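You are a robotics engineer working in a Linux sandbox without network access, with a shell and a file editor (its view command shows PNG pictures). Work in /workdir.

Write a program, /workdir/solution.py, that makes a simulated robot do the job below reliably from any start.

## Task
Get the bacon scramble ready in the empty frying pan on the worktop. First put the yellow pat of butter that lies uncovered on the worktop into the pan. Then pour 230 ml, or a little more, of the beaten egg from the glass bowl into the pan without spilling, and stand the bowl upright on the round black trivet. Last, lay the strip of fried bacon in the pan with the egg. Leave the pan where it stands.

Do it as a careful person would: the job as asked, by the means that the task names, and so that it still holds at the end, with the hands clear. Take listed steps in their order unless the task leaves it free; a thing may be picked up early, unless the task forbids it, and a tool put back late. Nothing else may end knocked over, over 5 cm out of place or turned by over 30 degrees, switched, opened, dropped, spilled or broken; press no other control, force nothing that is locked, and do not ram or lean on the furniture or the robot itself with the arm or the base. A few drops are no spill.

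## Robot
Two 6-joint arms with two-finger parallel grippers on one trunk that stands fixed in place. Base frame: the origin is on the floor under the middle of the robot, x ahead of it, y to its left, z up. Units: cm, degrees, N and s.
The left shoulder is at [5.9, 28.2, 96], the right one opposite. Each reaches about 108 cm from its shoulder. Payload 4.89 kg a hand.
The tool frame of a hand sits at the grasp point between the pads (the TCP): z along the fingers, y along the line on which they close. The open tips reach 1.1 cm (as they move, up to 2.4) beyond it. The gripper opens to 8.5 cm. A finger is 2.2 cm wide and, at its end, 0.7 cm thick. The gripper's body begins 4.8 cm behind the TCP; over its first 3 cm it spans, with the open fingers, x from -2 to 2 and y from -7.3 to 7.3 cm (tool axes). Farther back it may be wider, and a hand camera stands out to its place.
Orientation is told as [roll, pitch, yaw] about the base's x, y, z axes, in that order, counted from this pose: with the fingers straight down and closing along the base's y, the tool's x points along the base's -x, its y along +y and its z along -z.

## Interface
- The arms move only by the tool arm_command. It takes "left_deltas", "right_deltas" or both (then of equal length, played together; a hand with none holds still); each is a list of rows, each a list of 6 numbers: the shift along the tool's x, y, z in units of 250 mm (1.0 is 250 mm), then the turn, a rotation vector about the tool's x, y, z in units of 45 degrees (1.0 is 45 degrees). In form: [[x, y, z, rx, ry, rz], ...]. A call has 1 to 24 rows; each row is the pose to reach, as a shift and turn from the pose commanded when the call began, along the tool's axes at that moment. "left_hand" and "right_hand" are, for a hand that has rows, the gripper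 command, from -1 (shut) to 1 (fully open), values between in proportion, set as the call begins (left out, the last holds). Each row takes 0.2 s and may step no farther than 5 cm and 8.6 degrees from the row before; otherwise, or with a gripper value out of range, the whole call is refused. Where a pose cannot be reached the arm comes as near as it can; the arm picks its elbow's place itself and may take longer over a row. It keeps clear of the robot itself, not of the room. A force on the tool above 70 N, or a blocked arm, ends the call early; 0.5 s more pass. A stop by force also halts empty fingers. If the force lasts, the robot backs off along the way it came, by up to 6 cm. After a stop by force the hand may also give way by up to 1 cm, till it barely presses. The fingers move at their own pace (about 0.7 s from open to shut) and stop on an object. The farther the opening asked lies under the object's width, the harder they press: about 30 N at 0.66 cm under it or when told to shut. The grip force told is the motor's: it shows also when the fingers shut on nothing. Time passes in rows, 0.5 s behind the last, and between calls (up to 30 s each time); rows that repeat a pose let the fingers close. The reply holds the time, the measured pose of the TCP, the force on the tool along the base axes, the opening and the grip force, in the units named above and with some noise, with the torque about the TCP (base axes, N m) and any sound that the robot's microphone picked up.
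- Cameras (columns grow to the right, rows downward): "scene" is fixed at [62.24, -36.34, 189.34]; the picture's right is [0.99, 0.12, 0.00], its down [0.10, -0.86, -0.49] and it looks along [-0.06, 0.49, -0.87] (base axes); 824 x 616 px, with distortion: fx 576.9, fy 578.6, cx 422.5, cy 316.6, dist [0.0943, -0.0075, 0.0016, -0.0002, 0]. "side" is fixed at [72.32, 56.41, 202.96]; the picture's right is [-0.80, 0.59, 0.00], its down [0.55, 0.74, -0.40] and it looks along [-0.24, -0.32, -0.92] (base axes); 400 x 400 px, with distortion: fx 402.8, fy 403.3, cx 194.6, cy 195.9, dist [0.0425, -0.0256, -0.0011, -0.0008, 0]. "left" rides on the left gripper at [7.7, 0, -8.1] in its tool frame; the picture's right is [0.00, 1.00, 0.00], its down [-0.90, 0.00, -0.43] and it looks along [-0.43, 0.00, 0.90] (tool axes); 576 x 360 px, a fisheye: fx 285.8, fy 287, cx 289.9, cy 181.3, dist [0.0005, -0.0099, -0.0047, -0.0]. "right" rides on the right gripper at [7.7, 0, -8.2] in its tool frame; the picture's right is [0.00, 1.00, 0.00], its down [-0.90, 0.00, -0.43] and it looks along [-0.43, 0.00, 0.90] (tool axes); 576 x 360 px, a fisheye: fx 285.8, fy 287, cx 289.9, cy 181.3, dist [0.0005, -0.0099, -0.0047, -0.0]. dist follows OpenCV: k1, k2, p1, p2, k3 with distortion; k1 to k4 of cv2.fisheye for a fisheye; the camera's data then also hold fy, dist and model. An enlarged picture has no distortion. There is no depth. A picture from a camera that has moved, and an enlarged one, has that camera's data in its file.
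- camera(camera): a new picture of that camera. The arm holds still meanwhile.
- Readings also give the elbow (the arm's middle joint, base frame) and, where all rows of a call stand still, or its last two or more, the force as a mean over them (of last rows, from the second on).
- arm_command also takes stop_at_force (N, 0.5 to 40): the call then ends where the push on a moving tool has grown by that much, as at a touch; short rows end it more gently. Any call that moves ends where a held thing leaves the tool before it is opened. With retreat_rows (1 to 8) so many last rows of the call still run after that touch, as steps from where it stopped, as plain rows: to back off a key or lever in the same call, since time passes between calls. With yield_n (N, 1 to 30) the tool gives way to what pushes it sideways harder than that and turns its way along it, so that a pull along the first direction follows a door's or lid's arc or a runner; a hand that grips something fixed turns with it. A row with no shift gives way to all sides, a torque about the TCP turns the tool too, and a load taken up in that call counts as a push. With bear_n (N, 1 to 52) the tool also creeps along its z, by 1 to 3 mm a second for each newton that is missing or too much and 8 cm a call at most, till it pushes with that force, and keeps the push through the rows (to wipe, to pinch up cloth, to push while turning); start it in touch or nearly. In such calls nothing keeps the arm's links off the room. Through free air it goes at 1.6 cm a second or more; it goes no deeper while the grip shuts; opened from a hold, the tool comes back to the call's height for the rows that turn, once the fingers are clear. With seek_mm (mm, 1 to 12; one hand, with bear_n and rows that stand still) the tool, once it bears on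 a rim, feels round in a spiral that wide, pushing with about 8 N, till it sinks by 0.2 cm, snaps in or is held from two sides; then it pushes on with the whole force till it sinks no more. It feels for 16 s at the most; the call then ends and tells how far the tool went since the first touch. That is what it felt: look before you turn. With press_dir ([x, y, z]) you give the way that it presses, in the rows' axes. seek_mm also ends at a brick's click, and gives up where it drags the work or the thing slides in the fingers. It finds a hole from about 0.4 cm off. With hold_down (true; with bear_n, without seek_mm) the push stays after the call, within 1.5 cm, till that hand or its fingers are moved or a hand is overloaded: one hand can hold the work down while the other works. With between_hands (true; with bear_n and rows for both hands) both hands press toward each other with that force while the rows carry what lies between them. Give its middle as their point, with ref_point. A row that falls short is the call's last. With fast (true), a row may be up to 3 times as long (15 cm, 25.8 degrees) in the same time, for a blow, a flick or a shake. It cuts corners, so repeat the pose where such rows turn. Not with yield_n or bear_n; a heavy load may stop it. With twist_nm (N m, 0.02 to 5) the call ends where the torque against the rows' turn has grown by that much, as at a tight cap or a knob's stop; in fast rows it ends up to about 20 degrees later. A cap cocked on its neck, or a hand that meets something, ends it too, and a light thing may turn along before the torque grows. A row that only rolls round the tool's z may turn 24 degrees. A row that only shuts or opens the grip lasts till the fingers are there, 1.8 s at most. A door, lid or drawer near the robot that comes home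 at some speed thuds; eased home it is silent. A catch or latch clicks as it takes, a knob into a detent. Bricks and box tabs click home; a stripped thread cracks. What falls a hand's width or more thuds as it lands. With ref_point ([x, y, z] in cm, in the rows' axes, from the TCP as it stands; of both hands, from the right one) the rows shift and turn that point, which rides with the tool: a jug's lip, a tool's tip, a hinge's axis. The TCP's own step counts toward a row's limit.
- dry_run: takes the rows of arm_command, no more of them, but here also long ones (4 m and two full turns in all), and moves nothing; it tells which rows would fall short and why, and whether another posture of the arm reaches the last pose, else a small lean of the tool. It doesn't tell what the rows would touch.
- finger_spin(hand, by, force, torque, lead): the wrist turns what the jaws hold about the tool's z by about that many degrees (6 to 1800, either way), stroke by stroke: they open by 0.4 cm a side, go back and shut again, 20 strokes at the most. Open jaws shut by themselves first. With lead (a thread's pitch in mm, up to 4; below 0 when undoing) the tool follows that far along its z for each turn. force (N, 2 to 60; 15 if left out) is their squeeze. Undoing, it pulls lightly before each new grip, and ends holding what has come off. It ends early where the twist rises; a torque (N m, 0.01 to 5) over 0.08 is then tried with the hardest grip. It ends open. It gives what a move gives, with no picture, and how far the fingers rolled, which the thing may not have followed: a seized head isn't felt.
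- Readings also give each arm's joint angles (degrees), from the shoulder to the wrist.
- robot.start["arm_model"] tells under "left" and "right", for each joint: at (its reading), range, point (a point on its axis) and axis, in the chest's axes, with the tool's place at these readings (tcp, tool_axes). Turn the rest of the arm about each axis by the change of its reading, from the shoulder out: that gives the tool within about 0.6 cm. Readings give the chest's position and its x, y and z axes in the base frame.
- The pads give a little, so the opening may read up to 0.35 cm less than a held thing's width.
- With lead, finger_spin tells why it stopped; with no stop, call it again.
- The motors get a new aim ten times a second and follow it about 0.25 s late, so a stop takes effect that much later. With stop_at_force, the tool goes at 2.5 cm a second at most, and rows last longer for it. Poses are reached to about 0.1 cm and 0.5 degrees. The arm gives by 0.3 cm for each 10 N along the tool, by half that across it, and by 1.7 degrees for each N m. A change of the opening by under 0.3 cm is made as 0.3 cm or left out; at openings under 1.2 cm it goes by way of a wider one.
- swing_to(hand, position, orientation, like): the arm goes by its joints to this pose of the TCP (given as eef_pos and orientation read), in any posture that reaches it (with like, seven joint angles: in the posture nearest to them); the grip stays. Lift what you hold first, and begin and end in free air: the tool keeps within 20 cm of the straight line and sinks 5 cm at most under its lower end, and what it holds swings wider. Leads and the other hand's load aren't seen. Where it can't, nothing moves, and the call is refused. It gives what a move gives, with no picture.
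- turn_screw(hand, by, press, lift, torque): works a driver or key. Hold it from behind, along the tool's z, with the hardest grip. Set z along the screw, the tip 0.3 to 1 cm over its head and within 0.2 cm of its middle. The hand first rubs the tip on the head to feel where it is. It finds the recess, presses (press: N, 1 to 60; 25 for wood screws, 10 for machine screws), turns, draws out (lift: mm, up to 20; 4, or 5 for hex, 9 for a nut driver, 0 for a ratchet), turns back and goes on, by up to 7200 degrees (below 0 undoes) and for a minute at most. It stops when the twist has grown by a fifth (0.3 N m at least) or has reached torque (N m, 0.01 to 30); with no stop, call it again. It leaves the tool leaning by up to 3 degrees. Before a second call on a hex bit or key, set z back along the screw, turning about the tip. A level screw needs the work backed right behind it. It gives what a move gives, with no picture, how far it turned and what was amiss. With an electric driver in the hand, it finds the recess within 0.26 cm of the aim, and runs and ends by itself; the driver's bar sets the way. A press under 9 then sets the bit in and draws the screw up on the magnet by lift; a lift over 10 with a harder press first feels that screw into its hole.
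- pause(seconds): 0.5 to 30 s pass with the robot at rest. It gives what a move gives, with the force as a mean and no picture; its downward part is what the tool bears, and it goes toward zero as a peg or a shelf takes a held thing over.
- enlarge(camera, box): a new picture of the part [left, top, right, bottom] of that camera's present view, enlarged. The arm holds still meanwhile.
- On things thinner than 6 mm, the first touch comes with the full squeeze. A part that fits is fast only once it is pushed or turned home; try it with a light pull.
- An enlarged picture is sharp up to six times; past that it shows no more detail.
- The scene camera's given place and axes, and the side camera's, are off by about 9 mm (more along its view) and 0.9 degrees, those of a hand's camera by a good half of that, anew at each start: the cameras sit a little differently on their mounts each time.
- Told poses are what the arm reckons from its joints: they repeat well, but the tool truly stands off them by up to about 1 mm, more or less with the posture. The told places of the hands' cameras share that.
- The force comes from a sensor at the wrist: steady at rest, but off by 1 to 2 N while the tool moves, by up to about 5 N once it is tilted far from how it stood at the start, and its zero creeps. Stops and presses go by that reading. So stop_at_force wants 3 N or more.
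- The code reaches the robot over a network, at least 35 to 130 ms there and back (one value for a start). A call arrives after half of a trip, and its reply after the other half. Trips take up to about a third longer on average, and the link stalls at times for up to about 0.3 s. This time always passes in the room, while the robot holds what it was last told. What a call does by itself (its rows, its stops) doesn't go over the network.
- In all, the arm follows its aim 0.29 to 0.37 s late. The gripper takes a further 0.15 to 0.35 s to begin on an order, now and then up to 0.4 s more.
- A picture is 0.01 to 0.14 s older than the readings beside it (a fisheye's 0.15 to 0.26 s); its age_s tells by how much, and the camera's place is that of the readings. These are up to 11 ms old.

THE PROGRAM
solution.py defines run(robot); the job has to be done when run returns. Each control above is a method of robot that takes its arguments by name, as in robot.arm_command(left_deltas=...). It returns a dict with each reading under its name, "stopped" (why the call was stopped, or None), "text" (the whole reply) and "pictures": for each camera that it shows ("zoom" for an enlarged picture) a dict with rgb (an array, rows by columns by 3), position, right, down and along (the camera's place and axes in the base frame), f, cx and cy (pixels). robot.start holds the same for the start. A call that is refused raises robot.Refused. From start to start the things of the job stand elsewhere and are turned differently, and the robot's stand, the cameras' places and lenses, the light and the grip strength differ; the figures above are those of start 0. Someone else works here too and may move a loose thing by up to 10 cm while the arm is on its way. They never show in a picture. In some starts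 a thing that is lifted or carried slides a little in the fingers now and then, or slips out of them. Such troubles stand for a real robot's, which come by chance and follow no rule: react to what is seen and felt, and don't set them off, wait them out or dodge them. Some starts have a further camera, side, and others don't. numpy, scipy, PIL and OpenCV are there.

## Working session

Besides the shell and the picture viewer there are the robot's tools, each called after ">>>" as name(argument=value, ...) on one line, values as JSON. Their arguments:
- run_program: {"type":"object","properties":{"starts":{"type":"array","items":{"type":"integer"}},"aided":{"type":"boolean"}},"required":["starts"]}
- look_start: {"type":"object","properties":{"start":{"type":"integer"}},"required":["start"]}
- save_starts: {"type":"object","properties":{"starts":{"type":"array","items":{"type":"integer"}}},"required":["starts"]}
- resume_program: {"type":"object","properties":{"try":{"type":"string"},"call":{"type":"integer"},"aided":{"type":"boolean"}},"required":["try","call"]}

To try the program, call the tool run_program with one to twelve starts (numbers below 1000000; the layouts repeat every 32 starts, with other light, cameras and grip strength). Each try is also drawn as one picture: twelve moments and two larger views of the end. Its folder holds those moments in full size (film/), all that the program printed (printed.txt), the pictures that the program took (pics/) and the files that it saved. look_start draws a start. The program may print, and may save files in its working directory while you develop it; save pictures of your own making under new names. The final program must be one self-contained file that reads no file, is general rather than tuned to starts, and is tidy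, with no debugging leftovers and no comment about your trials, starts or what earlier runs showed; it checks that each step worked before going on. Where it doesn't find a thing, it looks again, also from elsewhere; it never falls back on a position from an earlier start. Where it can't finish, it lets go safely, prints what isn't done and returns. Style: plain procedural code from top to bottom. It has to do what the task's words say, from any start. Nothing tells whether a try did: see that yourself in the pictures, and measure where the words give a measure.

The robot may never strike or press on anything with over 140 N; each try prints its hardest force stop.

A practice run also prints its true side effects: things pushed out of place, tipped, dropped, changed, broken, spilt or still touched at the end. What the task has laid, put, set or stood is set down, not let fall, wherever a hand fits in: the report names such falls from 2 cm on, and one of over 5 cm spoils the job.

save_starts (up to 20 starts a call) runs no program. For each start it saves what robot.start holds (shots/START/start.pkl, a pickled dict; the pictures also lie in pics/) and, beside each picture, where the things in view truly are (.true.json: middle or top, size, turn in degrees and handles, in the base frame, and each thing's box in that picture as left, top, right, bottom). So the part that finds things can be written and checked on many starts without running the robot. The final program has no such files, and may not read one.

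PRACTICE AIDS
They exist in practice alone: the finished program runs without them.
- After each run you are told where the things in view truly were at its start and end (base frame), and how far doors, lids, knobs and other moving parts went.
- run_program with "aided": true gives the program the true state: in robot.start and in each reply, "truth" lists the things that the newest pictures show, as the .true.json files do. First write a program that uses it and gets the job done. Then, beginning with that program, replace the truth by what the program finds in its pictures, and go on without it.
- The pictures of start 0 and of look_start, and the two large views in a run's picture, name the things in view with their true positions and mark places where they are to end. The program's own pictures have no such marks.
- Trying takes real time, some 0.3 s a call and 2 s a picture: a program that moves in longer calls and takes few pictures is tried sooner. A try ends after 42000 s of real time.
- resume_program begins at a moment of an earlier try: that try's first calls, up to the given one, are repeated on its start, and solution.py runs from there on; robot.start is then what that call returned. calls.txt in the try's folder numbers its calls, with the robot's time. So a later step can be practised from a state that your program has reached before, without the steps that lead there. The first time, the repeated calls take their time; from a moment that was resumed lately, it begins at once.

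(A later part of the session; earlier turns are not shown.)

```bash
cd /workdir; cat dev/main.py
```

```text
"""Bacon scramble: butter into the pan, egg poured in, bowl onto the trivet, bacon into the pan.

Lengths are in cm, angles in degrees and volumes in ml. A pose is a 4x4 frame in the base frame.
"""
import cv2
import numpy as np
from scipy import ndimage, optimize, signal
from scipy.spatial.transform import Rotation

EGG_WANTED = 230
EGG_ENOUGH, EGG_AIM = EGG_WANTED + 7, EGG_WANTED + 20

PAN_RADIUS, PAN_HEIGHT, PAN_FLOOR = 13.1, 4.8, 0.4
TRIVET_RADIUS, TRIVET_HEIGHT = 9.0, 1.8
RIMS = {"pan": (PAN_RADIUS - 0.45, PAN_RADIUS + 0.05, PAN_HEIGHT), "trivet": (TRIVET_RADIUS - 1.0, TRIVET_RADIUS + 0.1, TRIVET_HEIGHT)}
BUTTER, BACON = (3.3, 3.3, 1.4), (15.6, 3.4, 0.6)
BOWL_RADIUS, BOWL_HEIGHT = 7.7, 7.5
BOWL_LEVELS = np.array([0.55, 0.70, 1.25, 1.79, 2.55, 3.20, 3.95, 7.5])
BOWL_RADII = np.array([5.9, 6.01, 6.32, 6.61, 6.93, 7.05, 7.12, 7.3])
BOWL_OUTSIDE = np.array([[4.8, 0, 0], [6.2, 0, 0.5], [7.0, 0, 1.7], [7.5, 0, 3.2], [7.5, 0, 7.5]])
EGG_HEAD = 0.65  # how far the thick egg stands over the lip when it stops running

WORKTOP_MIDDLE, WORKTOP_HALF = (64, 5), (34, 62)
CAMERA_IN_TOOL, CAMERA_LEAN = np.array([7.7, 0.0, -8.1]), 25.5
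DOWN = np.diag([-1.0, 1.0, -1.0])
UP = np.array([0.0, 0.0, 1.0])
SIDE = {"left": 1.0, "right": -1.0}
S = {}


# ---------------------------------------------------------------- geometry

def turn(vector):
    return Rotation.from_rotvec(np.asarray(vector, float), degrees=True).as_matrix()


def turn_vector(matrix):
    return Rotation.from_matrix(matrix).as_rotvec(degrees=True)


def heading(angle):
    return np.array([np.cos(np.radians(angle)), np.sin(np.radians(angle)), 0.0])


def bearing(vector):
    return float(np.degrees(np.arctan2(vector[1], vector[0])))


def wrap(angle):
    return (angle + 180.0) % 360.0 - 180.0


def apart(first, second):
    return float(np.hypot(first[0] - second[0], first[1] - second[1]))


def over(point, height):
    """The point at that height above the worktop."""
    return np.array([point[0], point[1], S["top"] + height])


def pose(position, axes):
    frame = np.eye(4)
    frame[:3, :3] = axes
    frame[:3, 3] = position
    return frame


def shifted(frame, offset):
    return pose(frame[:3, 3] + offset, frame[:3, :3])


def placed(frame, points):
    return np.asarray(points) @ frame[:3, :3].T + frame[:3, 3]


def down_pose(position, yaw=0.0, pitch=0.0):
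    return pose(position, turn(UP * yaw) @ turn([0, pitch, 0]) @ DOWN)


def yaw_of(frame):
    return wrap(bearing(frame[:3, 1]) - 90)


def ring(centre, radii, angles):
    outward = np.stack([np.cos(np.radians(angles)), np.sin(np.radians(angles)), 0 * angles], -1)
    return np.asarray(centre) + outward[:, None] * np.atleast_1d(radii)[None, :, None]


# ---------------------------------------------------------------- arms

def arm_geometry(start, hand):
    model = start["arm_model"][hand]
    points = np.array(model["point"]) + start["chest position"]
    tcp = np.array(model["tcp"]) + start["chest position"]
    across, spoke = np.array(model["axis"][1]), np.array(model["axis"][5]) * SIDE[hand]
    upper, fore = (np.linalg.norm(np.cross(points[b] - points[a], across)) for a, b in ((1, 3), (3, 4)))
    wrist = points[5] + spoke * ((tcp - points[5]) @ spoke)
    return {"base": points[0], "upper": upper, "fore": fore, "offset": (wrist - points[0]) @ across,
            "spoke": np.linalg.norm(wrist - points[5]), "hand": np.linalg.norm(tcp - wrist),
            "range": np.array(model["range"])[[0, 1, 3, 4, 5, 6]]}


def joints_for(hand, frames):
    """The six joint angles for each pose, elbow up; not a number where it is out of reach."""
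    arm, side = S["arms"][hand], SIDE[hand]
    x_axis, z_axis = frames[:, :3, 0], frames[:, :3, 2]
    wrist = frames[:, :3, 3] - arm["hand"] * z_axis - arm["base"]
    with np.errstate(invalid="ignore"):
        swing = np.arctan2(wrist[:, 1], wrist[:, 0]) - np.arcsin(arm["offset"] / np.hypot(wrist[:, 0], wrist[:, 1]))
        out = np.stack([np.cos(swing), np.sin(swing), 0 * swing], -1)
        across = np.cross(UP, out)
        spoke = np.cross(z_axis, across)
        spoke /= np.linalg.norm(spoke, axis=1, keepdims=True)
        end = wrist - arm["spoke"] * spoke
        reach, rise = (end * out).sum(1), end[:, 2]
        upper, fore = arm["upper"], arm["fore"]
        elbow = np.arccos((reach ** 2 + rise ** 2 - upper ** 2 - fore ** 2) / (2 * upper * fore))
        shoulder = np.arctan2(reach, rise) - np.arctan2(fore * np.sin(elbow), upper + fore * np.cos(elbow))
        dip = np.arctan2(-spoke[:, 2], (spoke * out).sum(1))
        lean = np.arcsin((z_axis * across).sum(1))
        roll = np.arctan2((np.cross(-spoke, x_axis) * z_axis).sum(1), (-spoke * x_axis).sum(1))
    return np.degrees(np.stack([-side * swing, shoulder, elbow, shoulder + elbow - dip, np.pi / 2 + side * lean, -side * roll], -1))


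def reachable(hand, frames):
    """Whether the arm holds all these poses with joint room to spare and its wrist below the wall cupboard."""
    frames = np.array(frames)
    arm, joints = S["arms"][hand], joints_for(hand, frames)
    twist = np.array([yaw_of(frame) for frame in frames]) + SIDE[hand] * joints[:, 0]
    wrist = frames[:, :3, 3] - arm["hand"] * frames[:, :3, 2]
    return bool(np.all((joints > arm["range"][:, 0] + 5) & (joints < arm["range"][:, 1] - 5))
                and np.all(joints[:, 2] > 20) and np.all(np.abs(twist) < 168)
                and np.all((wrist[:, 0] < 66) | (wrist[:, 2] < S["top"] + 45)))


def call(control, **arguments):
    reply = getattr(S["robot"], control)(**arguments)
    S["last"].update(reply)
    return reply


def reading(name):
    return S["last"][S["hand"] + "_" + name]


def tool():
    return pose(reading("eef_pos"), Rotation.from_euler("xyz", reading("orientation"), degrees=True).as_matrix() @ DOWN)


def follow(frames, opening=None, **options):
    """Plays one row per pose; tells whether the call ran to its end."""
    steps = [np.linalg.inv(tool()) @ frame for frame in frames]
    options[S["hand"] + "_deltas"] = [np.append(step[:3, 3] / 25, turn_vector(step[:3, :3]) / 45).tolist() for step in steps]
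    if opening is not None:
        options[S["hand"] + "_hand"] = float(np.clip(opening / 4.25 - 1, -1, 1))
    return not call("arm_command", **options)["stopped"]


def set_fingers(opening):
    follow([tool()], opening)


def straight_way(start, goal, shares):
    """Poses along the straight line, and the way's length; the yaw never winds through the back."""
    first, last = yaw_of(start), yaw_of(goal)
    level = turn(-UP * first) @ start[:3, :3]
    lean = turn_vector(turn(-UP * last) @ goal[:3, :3] @ level.T)
    shift = goal[:3, 3] - start[:3, 3]
    frames = [pose(start[:3, 3] + s * shift, turn(UP * (first + s * (last - first))) @ turn(s * lean) @ level) for s in shares]
    return frames, max(np.linalg.norm(shift), (abs(last - first) + np.linalg.norm(lean)) / 1.7)


def move(goal, pace=3.0, opening=None, **options):
    """Eases to the pose at that mean pace per row; tells whether it got there without a stop."""
    size = straight_way(tool(), goal, [])[1]
    legs = max(1, int(np.ceil(size / pace / 23)))
    share = np.linspace(0, 1, int(np.clip(np.ceil(size / legs / pace + 0.5), 2, 24)) + 1)[1:]
    for target in straight_way(tool(), goal, np.arange(1, legs + 1) / legs)[0]:
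        if not follow(straight_way(tool(), target, share * share * (3 - 2 * share))[0], opening, **options):
            return False
    return True


def feel_down(depth, force=4):
    """Lowers the hand slowly by up to that much; tells whether it touched."""
    return not move(shifted(tool(), -UP * depth), pace=0.2, stop_at_force=force)


def rise(height=14.0):
    if tool()[2, 3] < S["top"] + height - 1:
        move(pose(over(tool()[:3, 3], height), tool()[:3, :3]), pace=2.0)


def park():
    rise()
    move(down_pose(over((32, 52 * SIDE[S["hand"]]), 34)), opening=8.5)


def use(hand):
    """Makes this the working hand, with the other one out of the way and the camera calibrated."""
    if hand != S["hand"]:
        park()
        S["hand"] = hand
    if hand not in S["mount"]:
        calibrate()


# ---------------------------------------------------------------- cameras

def camera_axes(view):
    return np.array([view["right"], view["down"], view["along"]]).T


def project(view, points):
    local = (np.asarray(points, float) - view["position"]) @ camera_axes(view)
    k = view.get("dist", np.zeros(5))
    if view.get("model") == "fisheye":
        radius = np.hypot(local[..., 0], local[..., 1]) + 1e-9
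        angle = np.arctan2(radius, local[..., 2])
        square = np.minimum(angle, 1.4) ** 2
        scale = angle * (1 + square * (k[0] + square * (k[1] + square * (k[2] + square * k[3])))) / radius
        u, v = local[..., 0] * scale, local[..., 1] * scale
    else:
        depth = np.maximum(local[..., 2], 1e-3)
        x, y = local[..., 0] / depth, local[..., 1] / depth
        square = np.minimum(x * x + y * y, 1.5)
        scale = 1 + square * (k[0] + square * (k[1] + square * k[4]))
        u = x * scale + 2 * k[2] * x * y + k[3] * (square + 2 * x * x)
        v = y * scale + 2 * k[3] * x * y + k[2] * (square + 2 * y * y)
    return np.stack([view["f"] * u + view["cx"], view.get("fy", view["f"]) * v + view["cy"]], -1)


def sample(view, image, points):
    pixels = project(view, points).astype(np.float32)
    return cv2.remap(image, pixels[..., 0], pixels[..., 1], cv2.INTER_LINEAR, borderValue=0)


def on_level(view, directions, height):
    """Where rays, given in the camera's axes, meet that height."""
    directions = directions @ camera_axes(view).T
    return view["position"] + directions * (height - view["position"][2]) / directions[:, 2:]


def rays_to(view, points):
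    return (points - view["position"]) @ camera_axes(view)


def remounted(view, mount):
    axes = camera_axes(view)
    right, down, along = (axes @ turn(mount[:3])).T
    return {**view, "position": view["position"] + axes @ mount[3:], "right": right, "down": down, "along": along}


def look():
    call("pause", seconds=0.5)
    picture = call("camera", camera=S["hand"])["pictures"][S["hand"]]
    return remounted(picture, S["mount"].get(S["hand"], np.zeros(6)))


def camera_pose(eye, yaw, pitch):
    frame = down_pose(eye, yaw, pitch)
    return shifted(frame, -frame[:3, :3] @ CAMERA_IN_TOOL)


def looking_pose(eye, target, yaw):
    """The tool's pose that shows the target a little above the picture's middle, clear of the fingers."""
    ahead = np.degrees(np.arctan2((target - eye) @ heading(yaw), eye[2] - target[2]))
    return camera_pose(eye, yaw, CAMERA_LEAN - 8 - ahead)


def look_down_at(target, height, offsets=((0, 0, 0),), yaws=(0,)):
    """Pictures from above the target, as nearly overhead as an arm can get."""
    for back in (0, 4, 8, 13, 20):
        for hand in sorted(SIDE, key=lambda name: name != S["hand"]):
            eye = over(target, height) + back * heading(bearing(S["arms"][hand]["base"] - target))
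            for yaw in (*yaws, -60 * SIDE[hand], 60 * SIDE[hand]):
                frames = [looking_pose(eye + offset, target, yaw) for offset in offsets]
                if reachable(hand, frames):
                    use(hand)
                    rise()
                    return [look_from(frame) for frame in frames]
    return []


def look_from(frame, opening=8.5):
    move(frame, opening=opening)
    return look()


def blur(image, sigma):
    return cv2.GaussianBlur(image, (0, 0), sigma)


def level_grid(centre, half, step, height):
    ticks = [middle + np.arange(-size, size + step / 2, step) for middle, size in zip(centre, np.broadcast_to(half, 2))]
    x, y = np.meshgrid(*ticks, indexing="ij")
    return np.stack([x, y, np.full_like(x, height)], -1)


def robust_fit(misfit, guess, scale):
    guess = optimize.least_squares(misfit, guess, loss="soft_l1", f_scale=2 * scale).x
    return optimize.least_squares(misfit, guess, loss="cauchy", f_scale=scale)


# ---------------------------------------------------------------- calibration on the worktop's grain

def grain_matches(first, second, search):
    """Rows and columns of patches of the first map, and of the same patches in the second."""
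    size, found = 18, []
    reach = size + search
    for row in range(reach, first.shape[0] - reach, 24):
        for column in range(reach, first.shape[1] - reach, 24):
            patch = first[row - size:row + size + 1, column - size:column + size + 1]
            if min(patch[:size].std(), patch[size:].std(), patch[:, :size].std(), patch[:, size:].std()) < 3:
                continue
            window = second[row - reach:row + reach + 1, column - reach:column + reach + 1]
            score = cv2.matchTemplate(window, patch, cv2.TM_CCOEFF_NORMED)
            _, best, _, (u, v) = cv2.minMaxLoc(score)
            if best > 0.7 and 0 < u < 2 * search and 0 < v < 2 * search:
                du = (score[v, u + 1] - score[v, u - 1]) / (4 * best - 2 * (score[v, u + 1] + score[v, u - 1]) + 1e-9)
                dv = (score[v + 1, u] - score[v - 1, u]) / (4 * best - 2 * (score[v + 1, u] + score[v - 1, u]) + 1e-9)
                found.append([[row, column, 0], [row + v + dv - search, column + u + du - search, 0]])
    return np.array(found).reshape(-1, 2, 3)


def grain_pairs(views, centre, height, search):
    """For each two views, their rays to the same specks of the worktop."""
    step = 0.12
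    grid = level_grid(centre, 24, step, height)
    maps = [sample(view, view["rgb"].mean(2, dtype=np.float32), grid) for view in views]
    maps = [blur(flat, 1.0) - blur(flat, 5.0) for flat in maps]
    pairs = []
    for a in range(len(views)):
        for b in range(a):
            ends = grid[0, 0] + grain_matches(maps[a], maps[b], search) * step
            pairs.append((a, rays_to(views[a], ends[:, 0]), b, rays_to(views[b], ends[:, 1])))
    return pairs


def pair_gaps(pairs, views, height):
    return np.concatenate([(on_level(views[a], first, height) - on_level(views[b], second, height))[:, :2].ravel()
                           for a, first, b, second in pairs])


def calibrate():
    """Finds how the working hand's camera sits on its mount, and the worktop's height."""
    side, pictures = SIDE[S["hand"]], []
    for forward in (0, 5):
        for x, y, height, yaw, pitch in ((52, 35, 31, -20, 20), (56, 16, 29, -80, -10), (56, 0, 29, 80, 10), (48, -15, 29, 0, 0)):
            pictures.append(look_from(camera_pose(over((x + forward, y * side), height), yaw * side, pitch)))
        guess = np.append(np.zeros(6), S["top"])
        for search in (25, 5):
            pairs = grain_pairs([remounted(p, guess[:6]) for p in pictures], (52, 10 * side), guess[6], search)
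            fit = robust_fit(lambda v: np.append(v[:6] * 0.05, pair_gaps(pairs, [remounted(p, v[:6]) for p in pictures], v[6])), guess, 0.03)
            guess = fit.x
        if len(fit.fun) > 200 and np.median(np.abs(fit.fun)) < 0.04:
            if not S["mount"]:
< truncated lines 360-699 >
...(frame[:3, 3], height), frame[:3, :3]) for frame in (origin, end))
    arrived = move(lifted, pace=1.0) and move(across, pace=2.0)
    if arrived or "left the tool" not in S["last"]["stopped"]:
        arrived = arrived and (onto is None or still_under_hand(onto))
        if not arrived:
            move(lifted, pace=2.0)
        if move(shifted(end if arrived else origin, UP * 1.0), pace=1.0):
            feel_down(1.0)
    arrived = arrived and (name != "bacon" or bacon_in_fingers())
    let_go(SOFT_OPENING)
    if arrived:
        thing["at"] = goal
    return arrived


def put_butter_in_pan():
    for name in ("bowl", "trivet", "bacon"):
        find(name)
    for attempt in range(8):
        pan, butter = find("pan")["at"], find("butter")
        if apart(butter["at"], pan) < PAN_RADIUS - 2:
            S["butter_aside"] = S["seen"].pop("butter")["at"][1] - pan[1]
            return
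        if attempt < 7:
            move_soft("butter", butter, over(pan + heading(90) * 5.5, PAN_FLOOR + 0.1), 0, onto="pan")
    raise RuntimeError("the butter didn't get into the pan")


def lay_bacon_in_pan():
    """The bacon sinks out of sight in the egg, so it is checked in the fingers before and after they open."""
    aside = np.clip(S["butter_aside"] - np.copysign(7.5, S["butter_aside"]), -4.5, 4.5)
    over_pan = False
    for _ in range(7):
        pan, bacon = find("pan")["at"], search("bacon")
        if bacon is None and over_pan:
            print("The bacon left the fingers over the pan and shows nowhere else.")
            return
        if bacon is None:
            raise RuntimeError("the bacon can't be found")
        if apart(bacon["at"], pan) < PAN_RADIUS - 4:
            return
        if move_soft("bacon", bacon, over(pan + heading(90) * aside, PAN_FLOOR + 1.1), 0, onto="pan"):
            if bacon_in_fingers():
                raise RuntimeError("the bacon clings to the fingers")
            return
        over_pan = apart(tool()[:3, 3], pan) < PAN_RADIUS
    raise RuntimeError("the bacon didn't get into the pan")


def clear_bacon_from(trivet):
    """Moves the bacon aside if the bowl on the trivet would leave the hand no room to take it."""
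    bowl = [(trivet, BOWL_RADIUS, S["top"] + TRIVET_HEIGHT + BOWL_HEIGHT)]
    for _ in range(3):
        if apart(S["seen"]["bacon"]["at"], trivet) > 30:
            return
        bacon = find("bacon")
        frames = soft_grasps("bacon", bacon, bowl)
        spot = free_spot() if frames and clearance(frames[0], SOFT_OPENING, bowl) < 1.0 else None
        if spot is None:
            return
        move_soft("bacon", bacon, over(spot, 0.1), (bearing(spot - trivet) + 90) % 180 - 90)


# ---------------------------------------------------------------- the egg in the bowl

def egg_volume(level):
    heights = np.linspace(BOWL_LEVELS[0], level, 200)
    return np.mean(np.pi * np.interp(heights, BOWL_LEVELS, BOWL_RADII) ** 2) * (level - BOWL_LEVELS[0])


def tilt_keeping(volume):
    """The tilt at which just that much stays in the bowl."""
    tilts = np.radians(np.arange(78.0, 14.0, -1))[:, None]
    heights = np.arange(BOWL_LEVELS[0], BOWL_HEIGHT, 0.01)
    radii = np.interp(heights, BOWL_LEVELS, BOWL_RADII)
    shore = np.clip(((heights - BOWL_HEIGHT) / np.tan(tilts) + BOWL_RADII[-1] - EGG_HEAD / np.sin(tilts)) / radii, -1, 1)
    kept = (radii ** 2 * (np.arccos(shore) - shore * np.sqrt(1 - shore ** 2))).sum(1) * 0.01
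    return float(np.degrees(np.interp(volume, kept, tilts[:, 0])))


def egg_edge(view, centre, radius, span):
    """Rays to the edge of the egg's surface, sought within that span of a circle."""
    lines = ring(centre, radius + np.linspace(-span - 0.4, span + 0.4, int(100 * span) + 41), np.arange(0, 360, 2))
    rgb = view["rgb"].astype(np.float32)
    yellow = sample(view, rgb[..., :2].mean(2) - rgb[..., 2], lines)
    inside = sample(view, np.ones(rgb.shape[:2], np.float32), lines).min(1) > 0.99
    found = []
    for line, values in zip(lines[inside], yellow[inside]):
        inner = np.median(values[:20])
        first = np.argmax(values < 0.3 * inner)
        if inner > 40 and 20 <= first <= len(values) - 12:
            middle = (np.median(values[first - 14:first - 7]) + np.median(values[first + 5:first + 12])) / 2
            k = first + 4 - np.argmax(values[first + 4::-1] > middle)
            if values[k] > middle >= values[k + 1]:
                found.append(line[k] + (line[k + 1] - line[k]) * (values[k] - middle) / (values[k] - values[k + 1]))
    return rays_to(view, np.array(found).reshape(-1, 3))


def foot_of_bowl(place):
    on_trivet = "trivet" in S["seen"] and apart(place, S["seen"]["trivet"]["at"]) < TRIVET_RADIUS
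    return over(place, TRIVET_HEIGHT if on_trivet else 0)


def gauge_bowl():
    """The bowl's foot and the egg's level in it, from the parallax of the egg's edge against the worktop."""
    for attempt in range(4):
        place = find("bowl")["at"]
        offsets = [heading(angle + 20 * attempt) * 7 for angle in (60, -60, 180)]
        views = look_down_at(place, THINGS["bowl"][2], offsets, THINGS["bowl"][3])
        if not views:
            break
        views = aligned(views, place)
        disc = np.append(place, 6.8)
        for span in (1.6, 0.5, 0.3):
            edges = [(view, egg_edge(view, disc[:3], disc[3], span)) for view in views]
            if min(len(edge) for _, edge in edges) < 70:
                break
            fit = robust_fit(lambda d: np.concatenate([np.linalg.norm(on_level(view, edge, d[2]) - d[:3], axis=1) - d[3]
                                                       for view, edge in edges]), disc, 0.02)
            disc = fit.x
        else:
            foot = foot_of_bowl(disc)
            level = disc[2] - foot[2]
            if np.median(np.abs(fit.fun)) < 0.05 and abs(disc[3] - np.interp(level, BOWL_LEVELS, BOWL_RADII)) < 0.15:
                S["seen"]["bowl"]["at"] = disc[:3]
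                return foot, level
    raise RuntimeError("the egg's level in the bowl can't be measured")


# ---------------------------------------------------------------- handling the bowl

BOWL_OPENING = 4.0


def bowl_pose(foot, lip, tilt=0.0):
    """The bowl's frame: its x points to the pouring lip, opposite the fingers."""
    return pose(foot, turn(UP * lip) @ turn([0, tilt, 0]))


def held_bowl():
    return tool() @ np.linalg.inv(S["grip"])


def rim_grip(level):
    """The tool in the bowl's frame: astride the wall, as deep as keeps the fingertips out of the egg."""
    height = max(level + 2.55, 5.4)
    return pose([-6.7 - 0.095 * height, 0, height], turn([0, -5.5, 0]) @ turn(UP * 90) @ DOWN)


def pouring_pose(pan, lip, tilt):
    """The bowl's frame with the lip over the pan's middle; it sinks a little once it is tilted."""
    outline = placed(bowl_pose([0, 0, 0], lip, tilt), BOWL_OUTSIDE)
    lowest = over(pan + heading(lip) * 1.5, PAN_HEIGHT + np.interp(tilt, [0, 20], [2.6, 1.3]))
    return bowl_pose(lowest - [outline[-1, 0], outline[-1, 1], outline[:, 2].min()], lip, tilt)


def standing_poses(foot, lip):
    return [bowl_pose(foot, lip), bowl_pose(over(foot, 8), lip)]


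def plan_carry(foot, level, goal_poses):
    """A hand, with lip headings for taking the bowl and for the goal, or None if neither hand reaches both."""
    grip = rim_grip(level)
    for hand, liked in (("left", -70), ("right", 0)):
        lips = sorted(range(-120, 61, 10), key=lambda lip: abs(lip - liked))
        takes = [lip for lip in lips if reachable(hand, np.array(standing_poses(foot, lip)) @ grip)
                 and clearance(bowl_pose(foot, lip) @ grip, BOWL_OPENING, obstacles("bowl")) > 0.7]
        ends = [lip for lip in lips if reachable(hand, np.array(goal_poses(lip)) @ grip)]
        if takes and ends:
            return hand, takes[0], ends[0]
    return None


def rim_drop():
    """How far the glass's dark rim shows below where the present grip should have it."""
    view = look()
    shade = blur(np.log(view["rgb"].mean(2, dtype=np.float32) + 10), 1.0)
    bowl = held_bowl()
    drops, best = np.arange(-1.0, 3.5, 0.05), (0.0, 0.0)
    for drop in drops:
        for aside in (-0.2, 0, 0.2):
            rim = placed(bowl, ring([0, aside, 7.3 - drop], 7.5, np.arange(-160, -39, 2.5))[:, 0])
            sideways = np.cross(np.gradient(rim, axis=0), rim - view["position"])
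            sideways /= np.linalg.norm(sideways, axis=1, keepdims=True)
            band = sample(view, shade, rim[:, None] + sideways[:, None] * np.array([-0.32, -0.09, 0, 0.09, 0.32])[:, None])
            best = max(best, (np.mean(np.tanh(np.minimum(band[:, 0], band[:, 4]) - band[:, 1:4].mean(1))), drop))
    return best[1] if best[0] > 0.12 else 0.0


def note_slide():
    """Follows the bowl's sliding in the fingers, so that later poses allow for it."""
    drop = rim_drop() - S["rim_zero"]
    if abs(drop) > 0.35:
        S["grip"] = shifted(S["grip"], UP * drop)
        S["slid"] += drop


def still_held():
    if reading("grip_width") < 0.12:
        S["holding"] = None
    return S["holding"] is not None


def carry(bowl, pace=2.0):
    """Takes the held bowl to that pose; tells whether it got there in the fingers."""
    arrived = still_held() and move(bowl @ S["grip"], pace)
    if still_held():
        note_slide()
    return arrived and still_held()


def take_bowl(hand, foot, level, lip):
    """Pinches the wall and lifts the bowl clear of its neighbours; tells whether it is held."""
    use(hand)
    S.update(grip=rim_grip(level), slid=0.0)
    frame = bowl_pose(foot, lip) @ S["grip"]
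    move(pose(over(frame[:3, 3], 15), frame[:3, :3]), opening=BOWL_OPENING)
    move(shifted(frame, UP * (BOWL_HEIGHT + 3.4 - S["grip"][2, 3])), pace=2.0)
    if moved_by("bowl") > 2.0 or not move(frame, pace=0.5, stop_at_force=8):
        return False
    set_fingers(0)
    S["rim_zero"] = np.clip(rim_drop(), -0.3, 0.3)
    if not 0.25 < reading("grip_width") < 0.9:
        set_fingers(BOWL_OPENING)
        return False
    S["holding"] = "bowl"
    return carry(bowl_pose(over(foot, 8), lip), pace=0.8)


def stand_bowl(foot, lip):
    """Lowers the held bowl till the support takes its weight, and lets go."""
    if carry(bowl_pose(foot + UP * 2.0, lip), pace=1.0):
        S["seen"]["bowl"]["at"] = foot
    if still_held():
        feel_down(4.5)
    let_go(BOWL_OPENING)


def tilt_bowl(pan, lip, first, last, rows):
    return follow([pouring_pose(pan, lip, tilt) @ S["grip"] for tilt in np.linspace(first, last, rows + 1)[1:]])


def pour_once(foot, level, pan, tilt):
    """Pours down to that tilt and puts the bowl back; tells whether the pour took place."""
    plan = plan_carry(foot, level, lambda lip: [pouring_pose(pan, lip, t) for t in np.linspace(0, tilt, 6)])
    if plan is None:
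        raise RuntimeError("no hand reaches both the bowl and the pan")
    hand, take, lip = plan
    ready = take_bowl(hand, foot, level, take) and S["slid"] < 0.9
    ready = ready and carry(pouring_pose(pan, lip, 0)) and S["slid"] < 0.9 and still_under_hand("pan")
    if ready:
        brim = min(tilt_keeping(egg_volume(level)) - 8, tilt - 5)
        ready = tilt_bowl(pan, lip, 0, brim, int(brim / 2.5) + 2) and tilt_bowl(pan, lip, brim, tilt, 24)
        if ready:
            call("pause", seconds=4)
        reached = np.degrees(np.arccos(min(held_bowl()[2, 2], 1)))
        if still_held():
            note_slide()
            tilt_bowl(pan, lip, reached, 0, 20)
            note_slide()
    if still_held():
        carry(bowl_pose(over(foot, 8), take))
    stand_bowl(foot, take)
    return ready


def pour_egg():
    """Pours to the tilt that leaves the right rest, measures the rest, and tops up where it falls short."""
    foot, level = gauge_bowl()
    full, extra = egg_volume(level), 0.0
    for _ in range(8):
        pan = find("pan")["at"]
        tilt = min(tilt_keeping(full - EGG_AIM) + extra, 78)
        done = pour_once(foot, level, pan, tilt)
        foot, level = gauge_bowl()
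        poured = full - egg_volume(level)
        print(f"Egg poured: {poured:.0f} ml of {full:.0f} ml")
        if poured >= EGG_ENOUGH:
            return
        if done:
            extra = tilt - tilt_keeping(egg_volume(level))
    raise RuntimeError("too little egg got into the pan")


def carry_bowl_to(foot, level, goal, onto=None):
    """Stands the bowl at the goal, or back if what it goes onto has been moved; False if no hand reaches."""
    plan = plan_carry(foot, level, lambda lip: standing_poses(goal, lip))
    if plan is None:
        return False
    hand, take, lip = plan
    held = take_bowl(hand, foot, level, take) and S["slid"] < 1.5
    if held:
        for share in (0.5, 1.0):
            held = held and carry(bowl_pose(over(foot + share * (goal - foot), 8), take + share * (lip - take)))
        if held and (onto is None or still_under_hand(onto)):
            foot, take = goal, lip
        elif still_held():
            carry(bowl_pose(over(foot, 8), take))
    stand_bowl(foot, take)
    return True


def stand_bowl_on_trivet():
    clear_bacon_from(find("trivet")["at"])
    for attempt in range(7):
        if attempt and apart(S["seen"]["bowl"]["at"], S["seen"]["trivet"]["at"]) > TRIVET_RADIUS:
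            find("trivet")
        trivet = over(S["seen"]["trivet"]["at"], TRIVET_HEIGHT)
        foot, level = gauge_bowl()
        if apart(foot, trivet) < 2.5:
            return
        if attempt < 6 and not carry_bowl_to(foot, level, trivet, onto="trivet"):
            halfway = free_spot()
            if halfway is None or not carry_bowl_to(foot, level, halfway):
                break
    raise RuntimeError("the bowl didn't get onto the trivet")


# ---------------------------------------------------------------- the job

def put_down_safely():
    """Sets down whatever is still held, upright and where the hand is."""
    if S["holding"] == "bowl":
        bowl = held_bowl()
        move(bowl_pose(over(bowl[:3, 3], 8), bearing(bowl[:3, 1]) - 90) @ S["grip"], pace=1.5)
        carry(bowl_pose(over(S["seen"]["bowl"]["at"], 8), bearing(bowl[:3, 1]) - 90))
    if S["holding"]:
        feel_down(9.0)
        let_go(SOFT_OPENING)


def run(robot):
    start = robot.start
    S.update(robot=robot, last=dict(start), arms={hand: arm_geometry(start, hand) for hand in SIDE}, hand="right",
             top=91.0, mount={}, seen={}, doubted={}, holding=None, survey=[start["pictures"][camera] for camera in ("scene", "left", "right")])
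    steps = [("put the butter in the pan", put_butter_in_pan), ("pour the egg", pour_egg),
             ("stand the bowl on the trivet", stand_bowl_on_trivet), ("lay the bacon in the pan", lay_bacon_in_pan)]
    try:
        use("left")
        while steps:
            steps[0][1]()
            print("Done:", steps.pop(0)[0])
    except (RuntimeError, robot.Refused) as trouble:
        print(f"Stopped, as {trouble}. Not done:", "; ".join(text for text, _ in steps))
        put_down_safely()
    park()
```

```bash
cd /workdir; cat dev/hook.py; cat dev/sm.sh; ls runs | tail -30
```

```text
# ================================================================ development hook
import pickle as _pk, traceback as _tb
_LOG = []
def _tr(name):
    for t in S["last"].get("truth", []):
        if name in t["name"] and "top" not in t and ("pan" not in name): return np.array(t["centre"])
        if name == "pan" and t["name"] == "pan": return np.array(t["top"])
def _p(*a):
    _LOG.append("%.0f " % S["last"]["time_s"] + " ".join(np.array2string(np.asarray(x), precision=2, suppress_small=True) if isinstance(x, (float, np.ndarray, np.floating)) else str(x) for x in a))
def _wrapf(name, fmt):
    f = globals()[name]
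    def g(*a, **k):
        r = f(*a, **k)
        try: fmt(r, *a, **k)
        except Exception as e: _p("fmt", name, e)
        return r
    globals()[name] = g
def _err(name, at):
    t = _tr(name)
    return "" if t is None else np.asarray(at)[:2] - t[:2]
_VIEWS = []
_wrapf("look", lambda r: _VIEWS.append(({k: v for k, v in r.items()}, [f.name for f in _tb.extract_stack()[-8:-2] if f.name not in ("g", "<listcomp>", "<lambda>")], tool(), S.get("grip"), S["last"].get("truth"), {n: t["at"].copy() for n, t in S["seen"].items()}, S["top"], S["last"]["time_s"])))
_wrapf("calibrate", lambda r: _p("calib", S["hand"], S["mount"][S["hand"]], S["top"]))
_wrapf("bacon_in_fingers", lambda r: _p("in fingers", r, "#%d" % (len(_VIEWS) - 1)))
_wrapf("search", lambda r, n: _p("NOTFOUND", n) if r is None else _p("find", n, r["at"][:2], "s", r["score"], "a", round(r["angle"]), "err", _err(n, r["at"]), "#%d" % (len(_VIEWS) - 1)))
_wrapf("moved_by", lambda r, n: _p("moved_by", n, r, "#%d" % (len(_VIEWS) - 1)))
_wrapf("still_under_hand", lambda r, n: _p("under", n, r, "#%d" % (len(_VIEWS) - 1)))
_wrapf("gauge_bowl", lambda r: _p("gauge", r[0], r[1], round(egg_volume(r[1])), "err", _err("bowl", r[0])))
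_wrapf("pinch_gently", lambda r, n: _p("pinch", n, r, reading("grip_width"), reading("finger_force")))
_wrapf("feel_down", lambda r, *a, **k: _p("feel", r, tool()[2, 3], reading("wrist_force")[2]))
_wrapf("plan_carry", lambda r, *a: _p("plan", r))
_wrapf("pour_once", lambda r, f, l, p, t: _p("poured", r, "tilt", t))
_wrapf("free_spot", lambda r: _p("free", r))
def _slide(r):
    t = _tr("bowl"); B = tool() @ np.linalg.inv(S["grip"])
    if S["slid"] or (t is not None and abs((B[:3, :3].T @ (t - B[:3, 3]))[2] - 3.75) > 0.35):
        _p("slid", S["slid"], "resid", "" if t is None else B[:3, :3].T @ (t - B[:3, 3]) - [0, 0, 3.75], "#%d" % (len(_VIEWS) - 1))
_wrapf("note_slide", _slide)
def _fol(r, frames, opening=None, **k):
    e = np.linalg.norm(tool()[:3, 3] - frames[-1][:3, 3])
    if (not r and "stop_at_force" not in k) or (r and e > 0.6) or (not r and "left the tool" in S["last"]["stopped"]): _p("STOP", S["holding"], str(S["last"]["stopped"])[:60], tool()[:3, 3], "off", e, "w", reading("grip_width"))
_wrapf("follow", _fol)
_run = run
def run(robot):
    try:
        _run(robot)
    finally:
        open("trace.txt", "w").write("\n".join(_LOG) + "\n")
        for v in _VIEWS: v[0]["rgb"] = cv2.imencode(".png", v[0]["rgb"])[1]
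        _pk.dump(_VIEWS, open("views.pkl", "wb"))
#!/bin/bash
# one-line digest of each run folder's trace
for d in /workdir/runs/$1*; do echo -n "$(basename $d): "; grep "STOP\|slid\|under.*False\|pinch\|plan\|poured\|NOTF\|fingers\|free\|fmt\|moved_by .* \([3-9]\|inf\|[0-9][0-9]\)\|moved_by b[au].* [12]\.\|feel False 9[6-9]" $d/trace.txt | sed 's/stopped in row//; s/(left hand)://; s/the held thing //; s/resid.*#/#/; s/  */ /g' | cut -c1-75 | awk '{printf "%s; ", $0} END{print ""}'; done
003_start0
004_start0
005_start0
005_start29
005_start6
006_start29
006_start6
007_start0
007_start11
007_start29
008_start0
009_start15
009_start24
009_start29
009_start5
010_start1
010_start2
010_start3
010_start4
010_start7
010_start8
```

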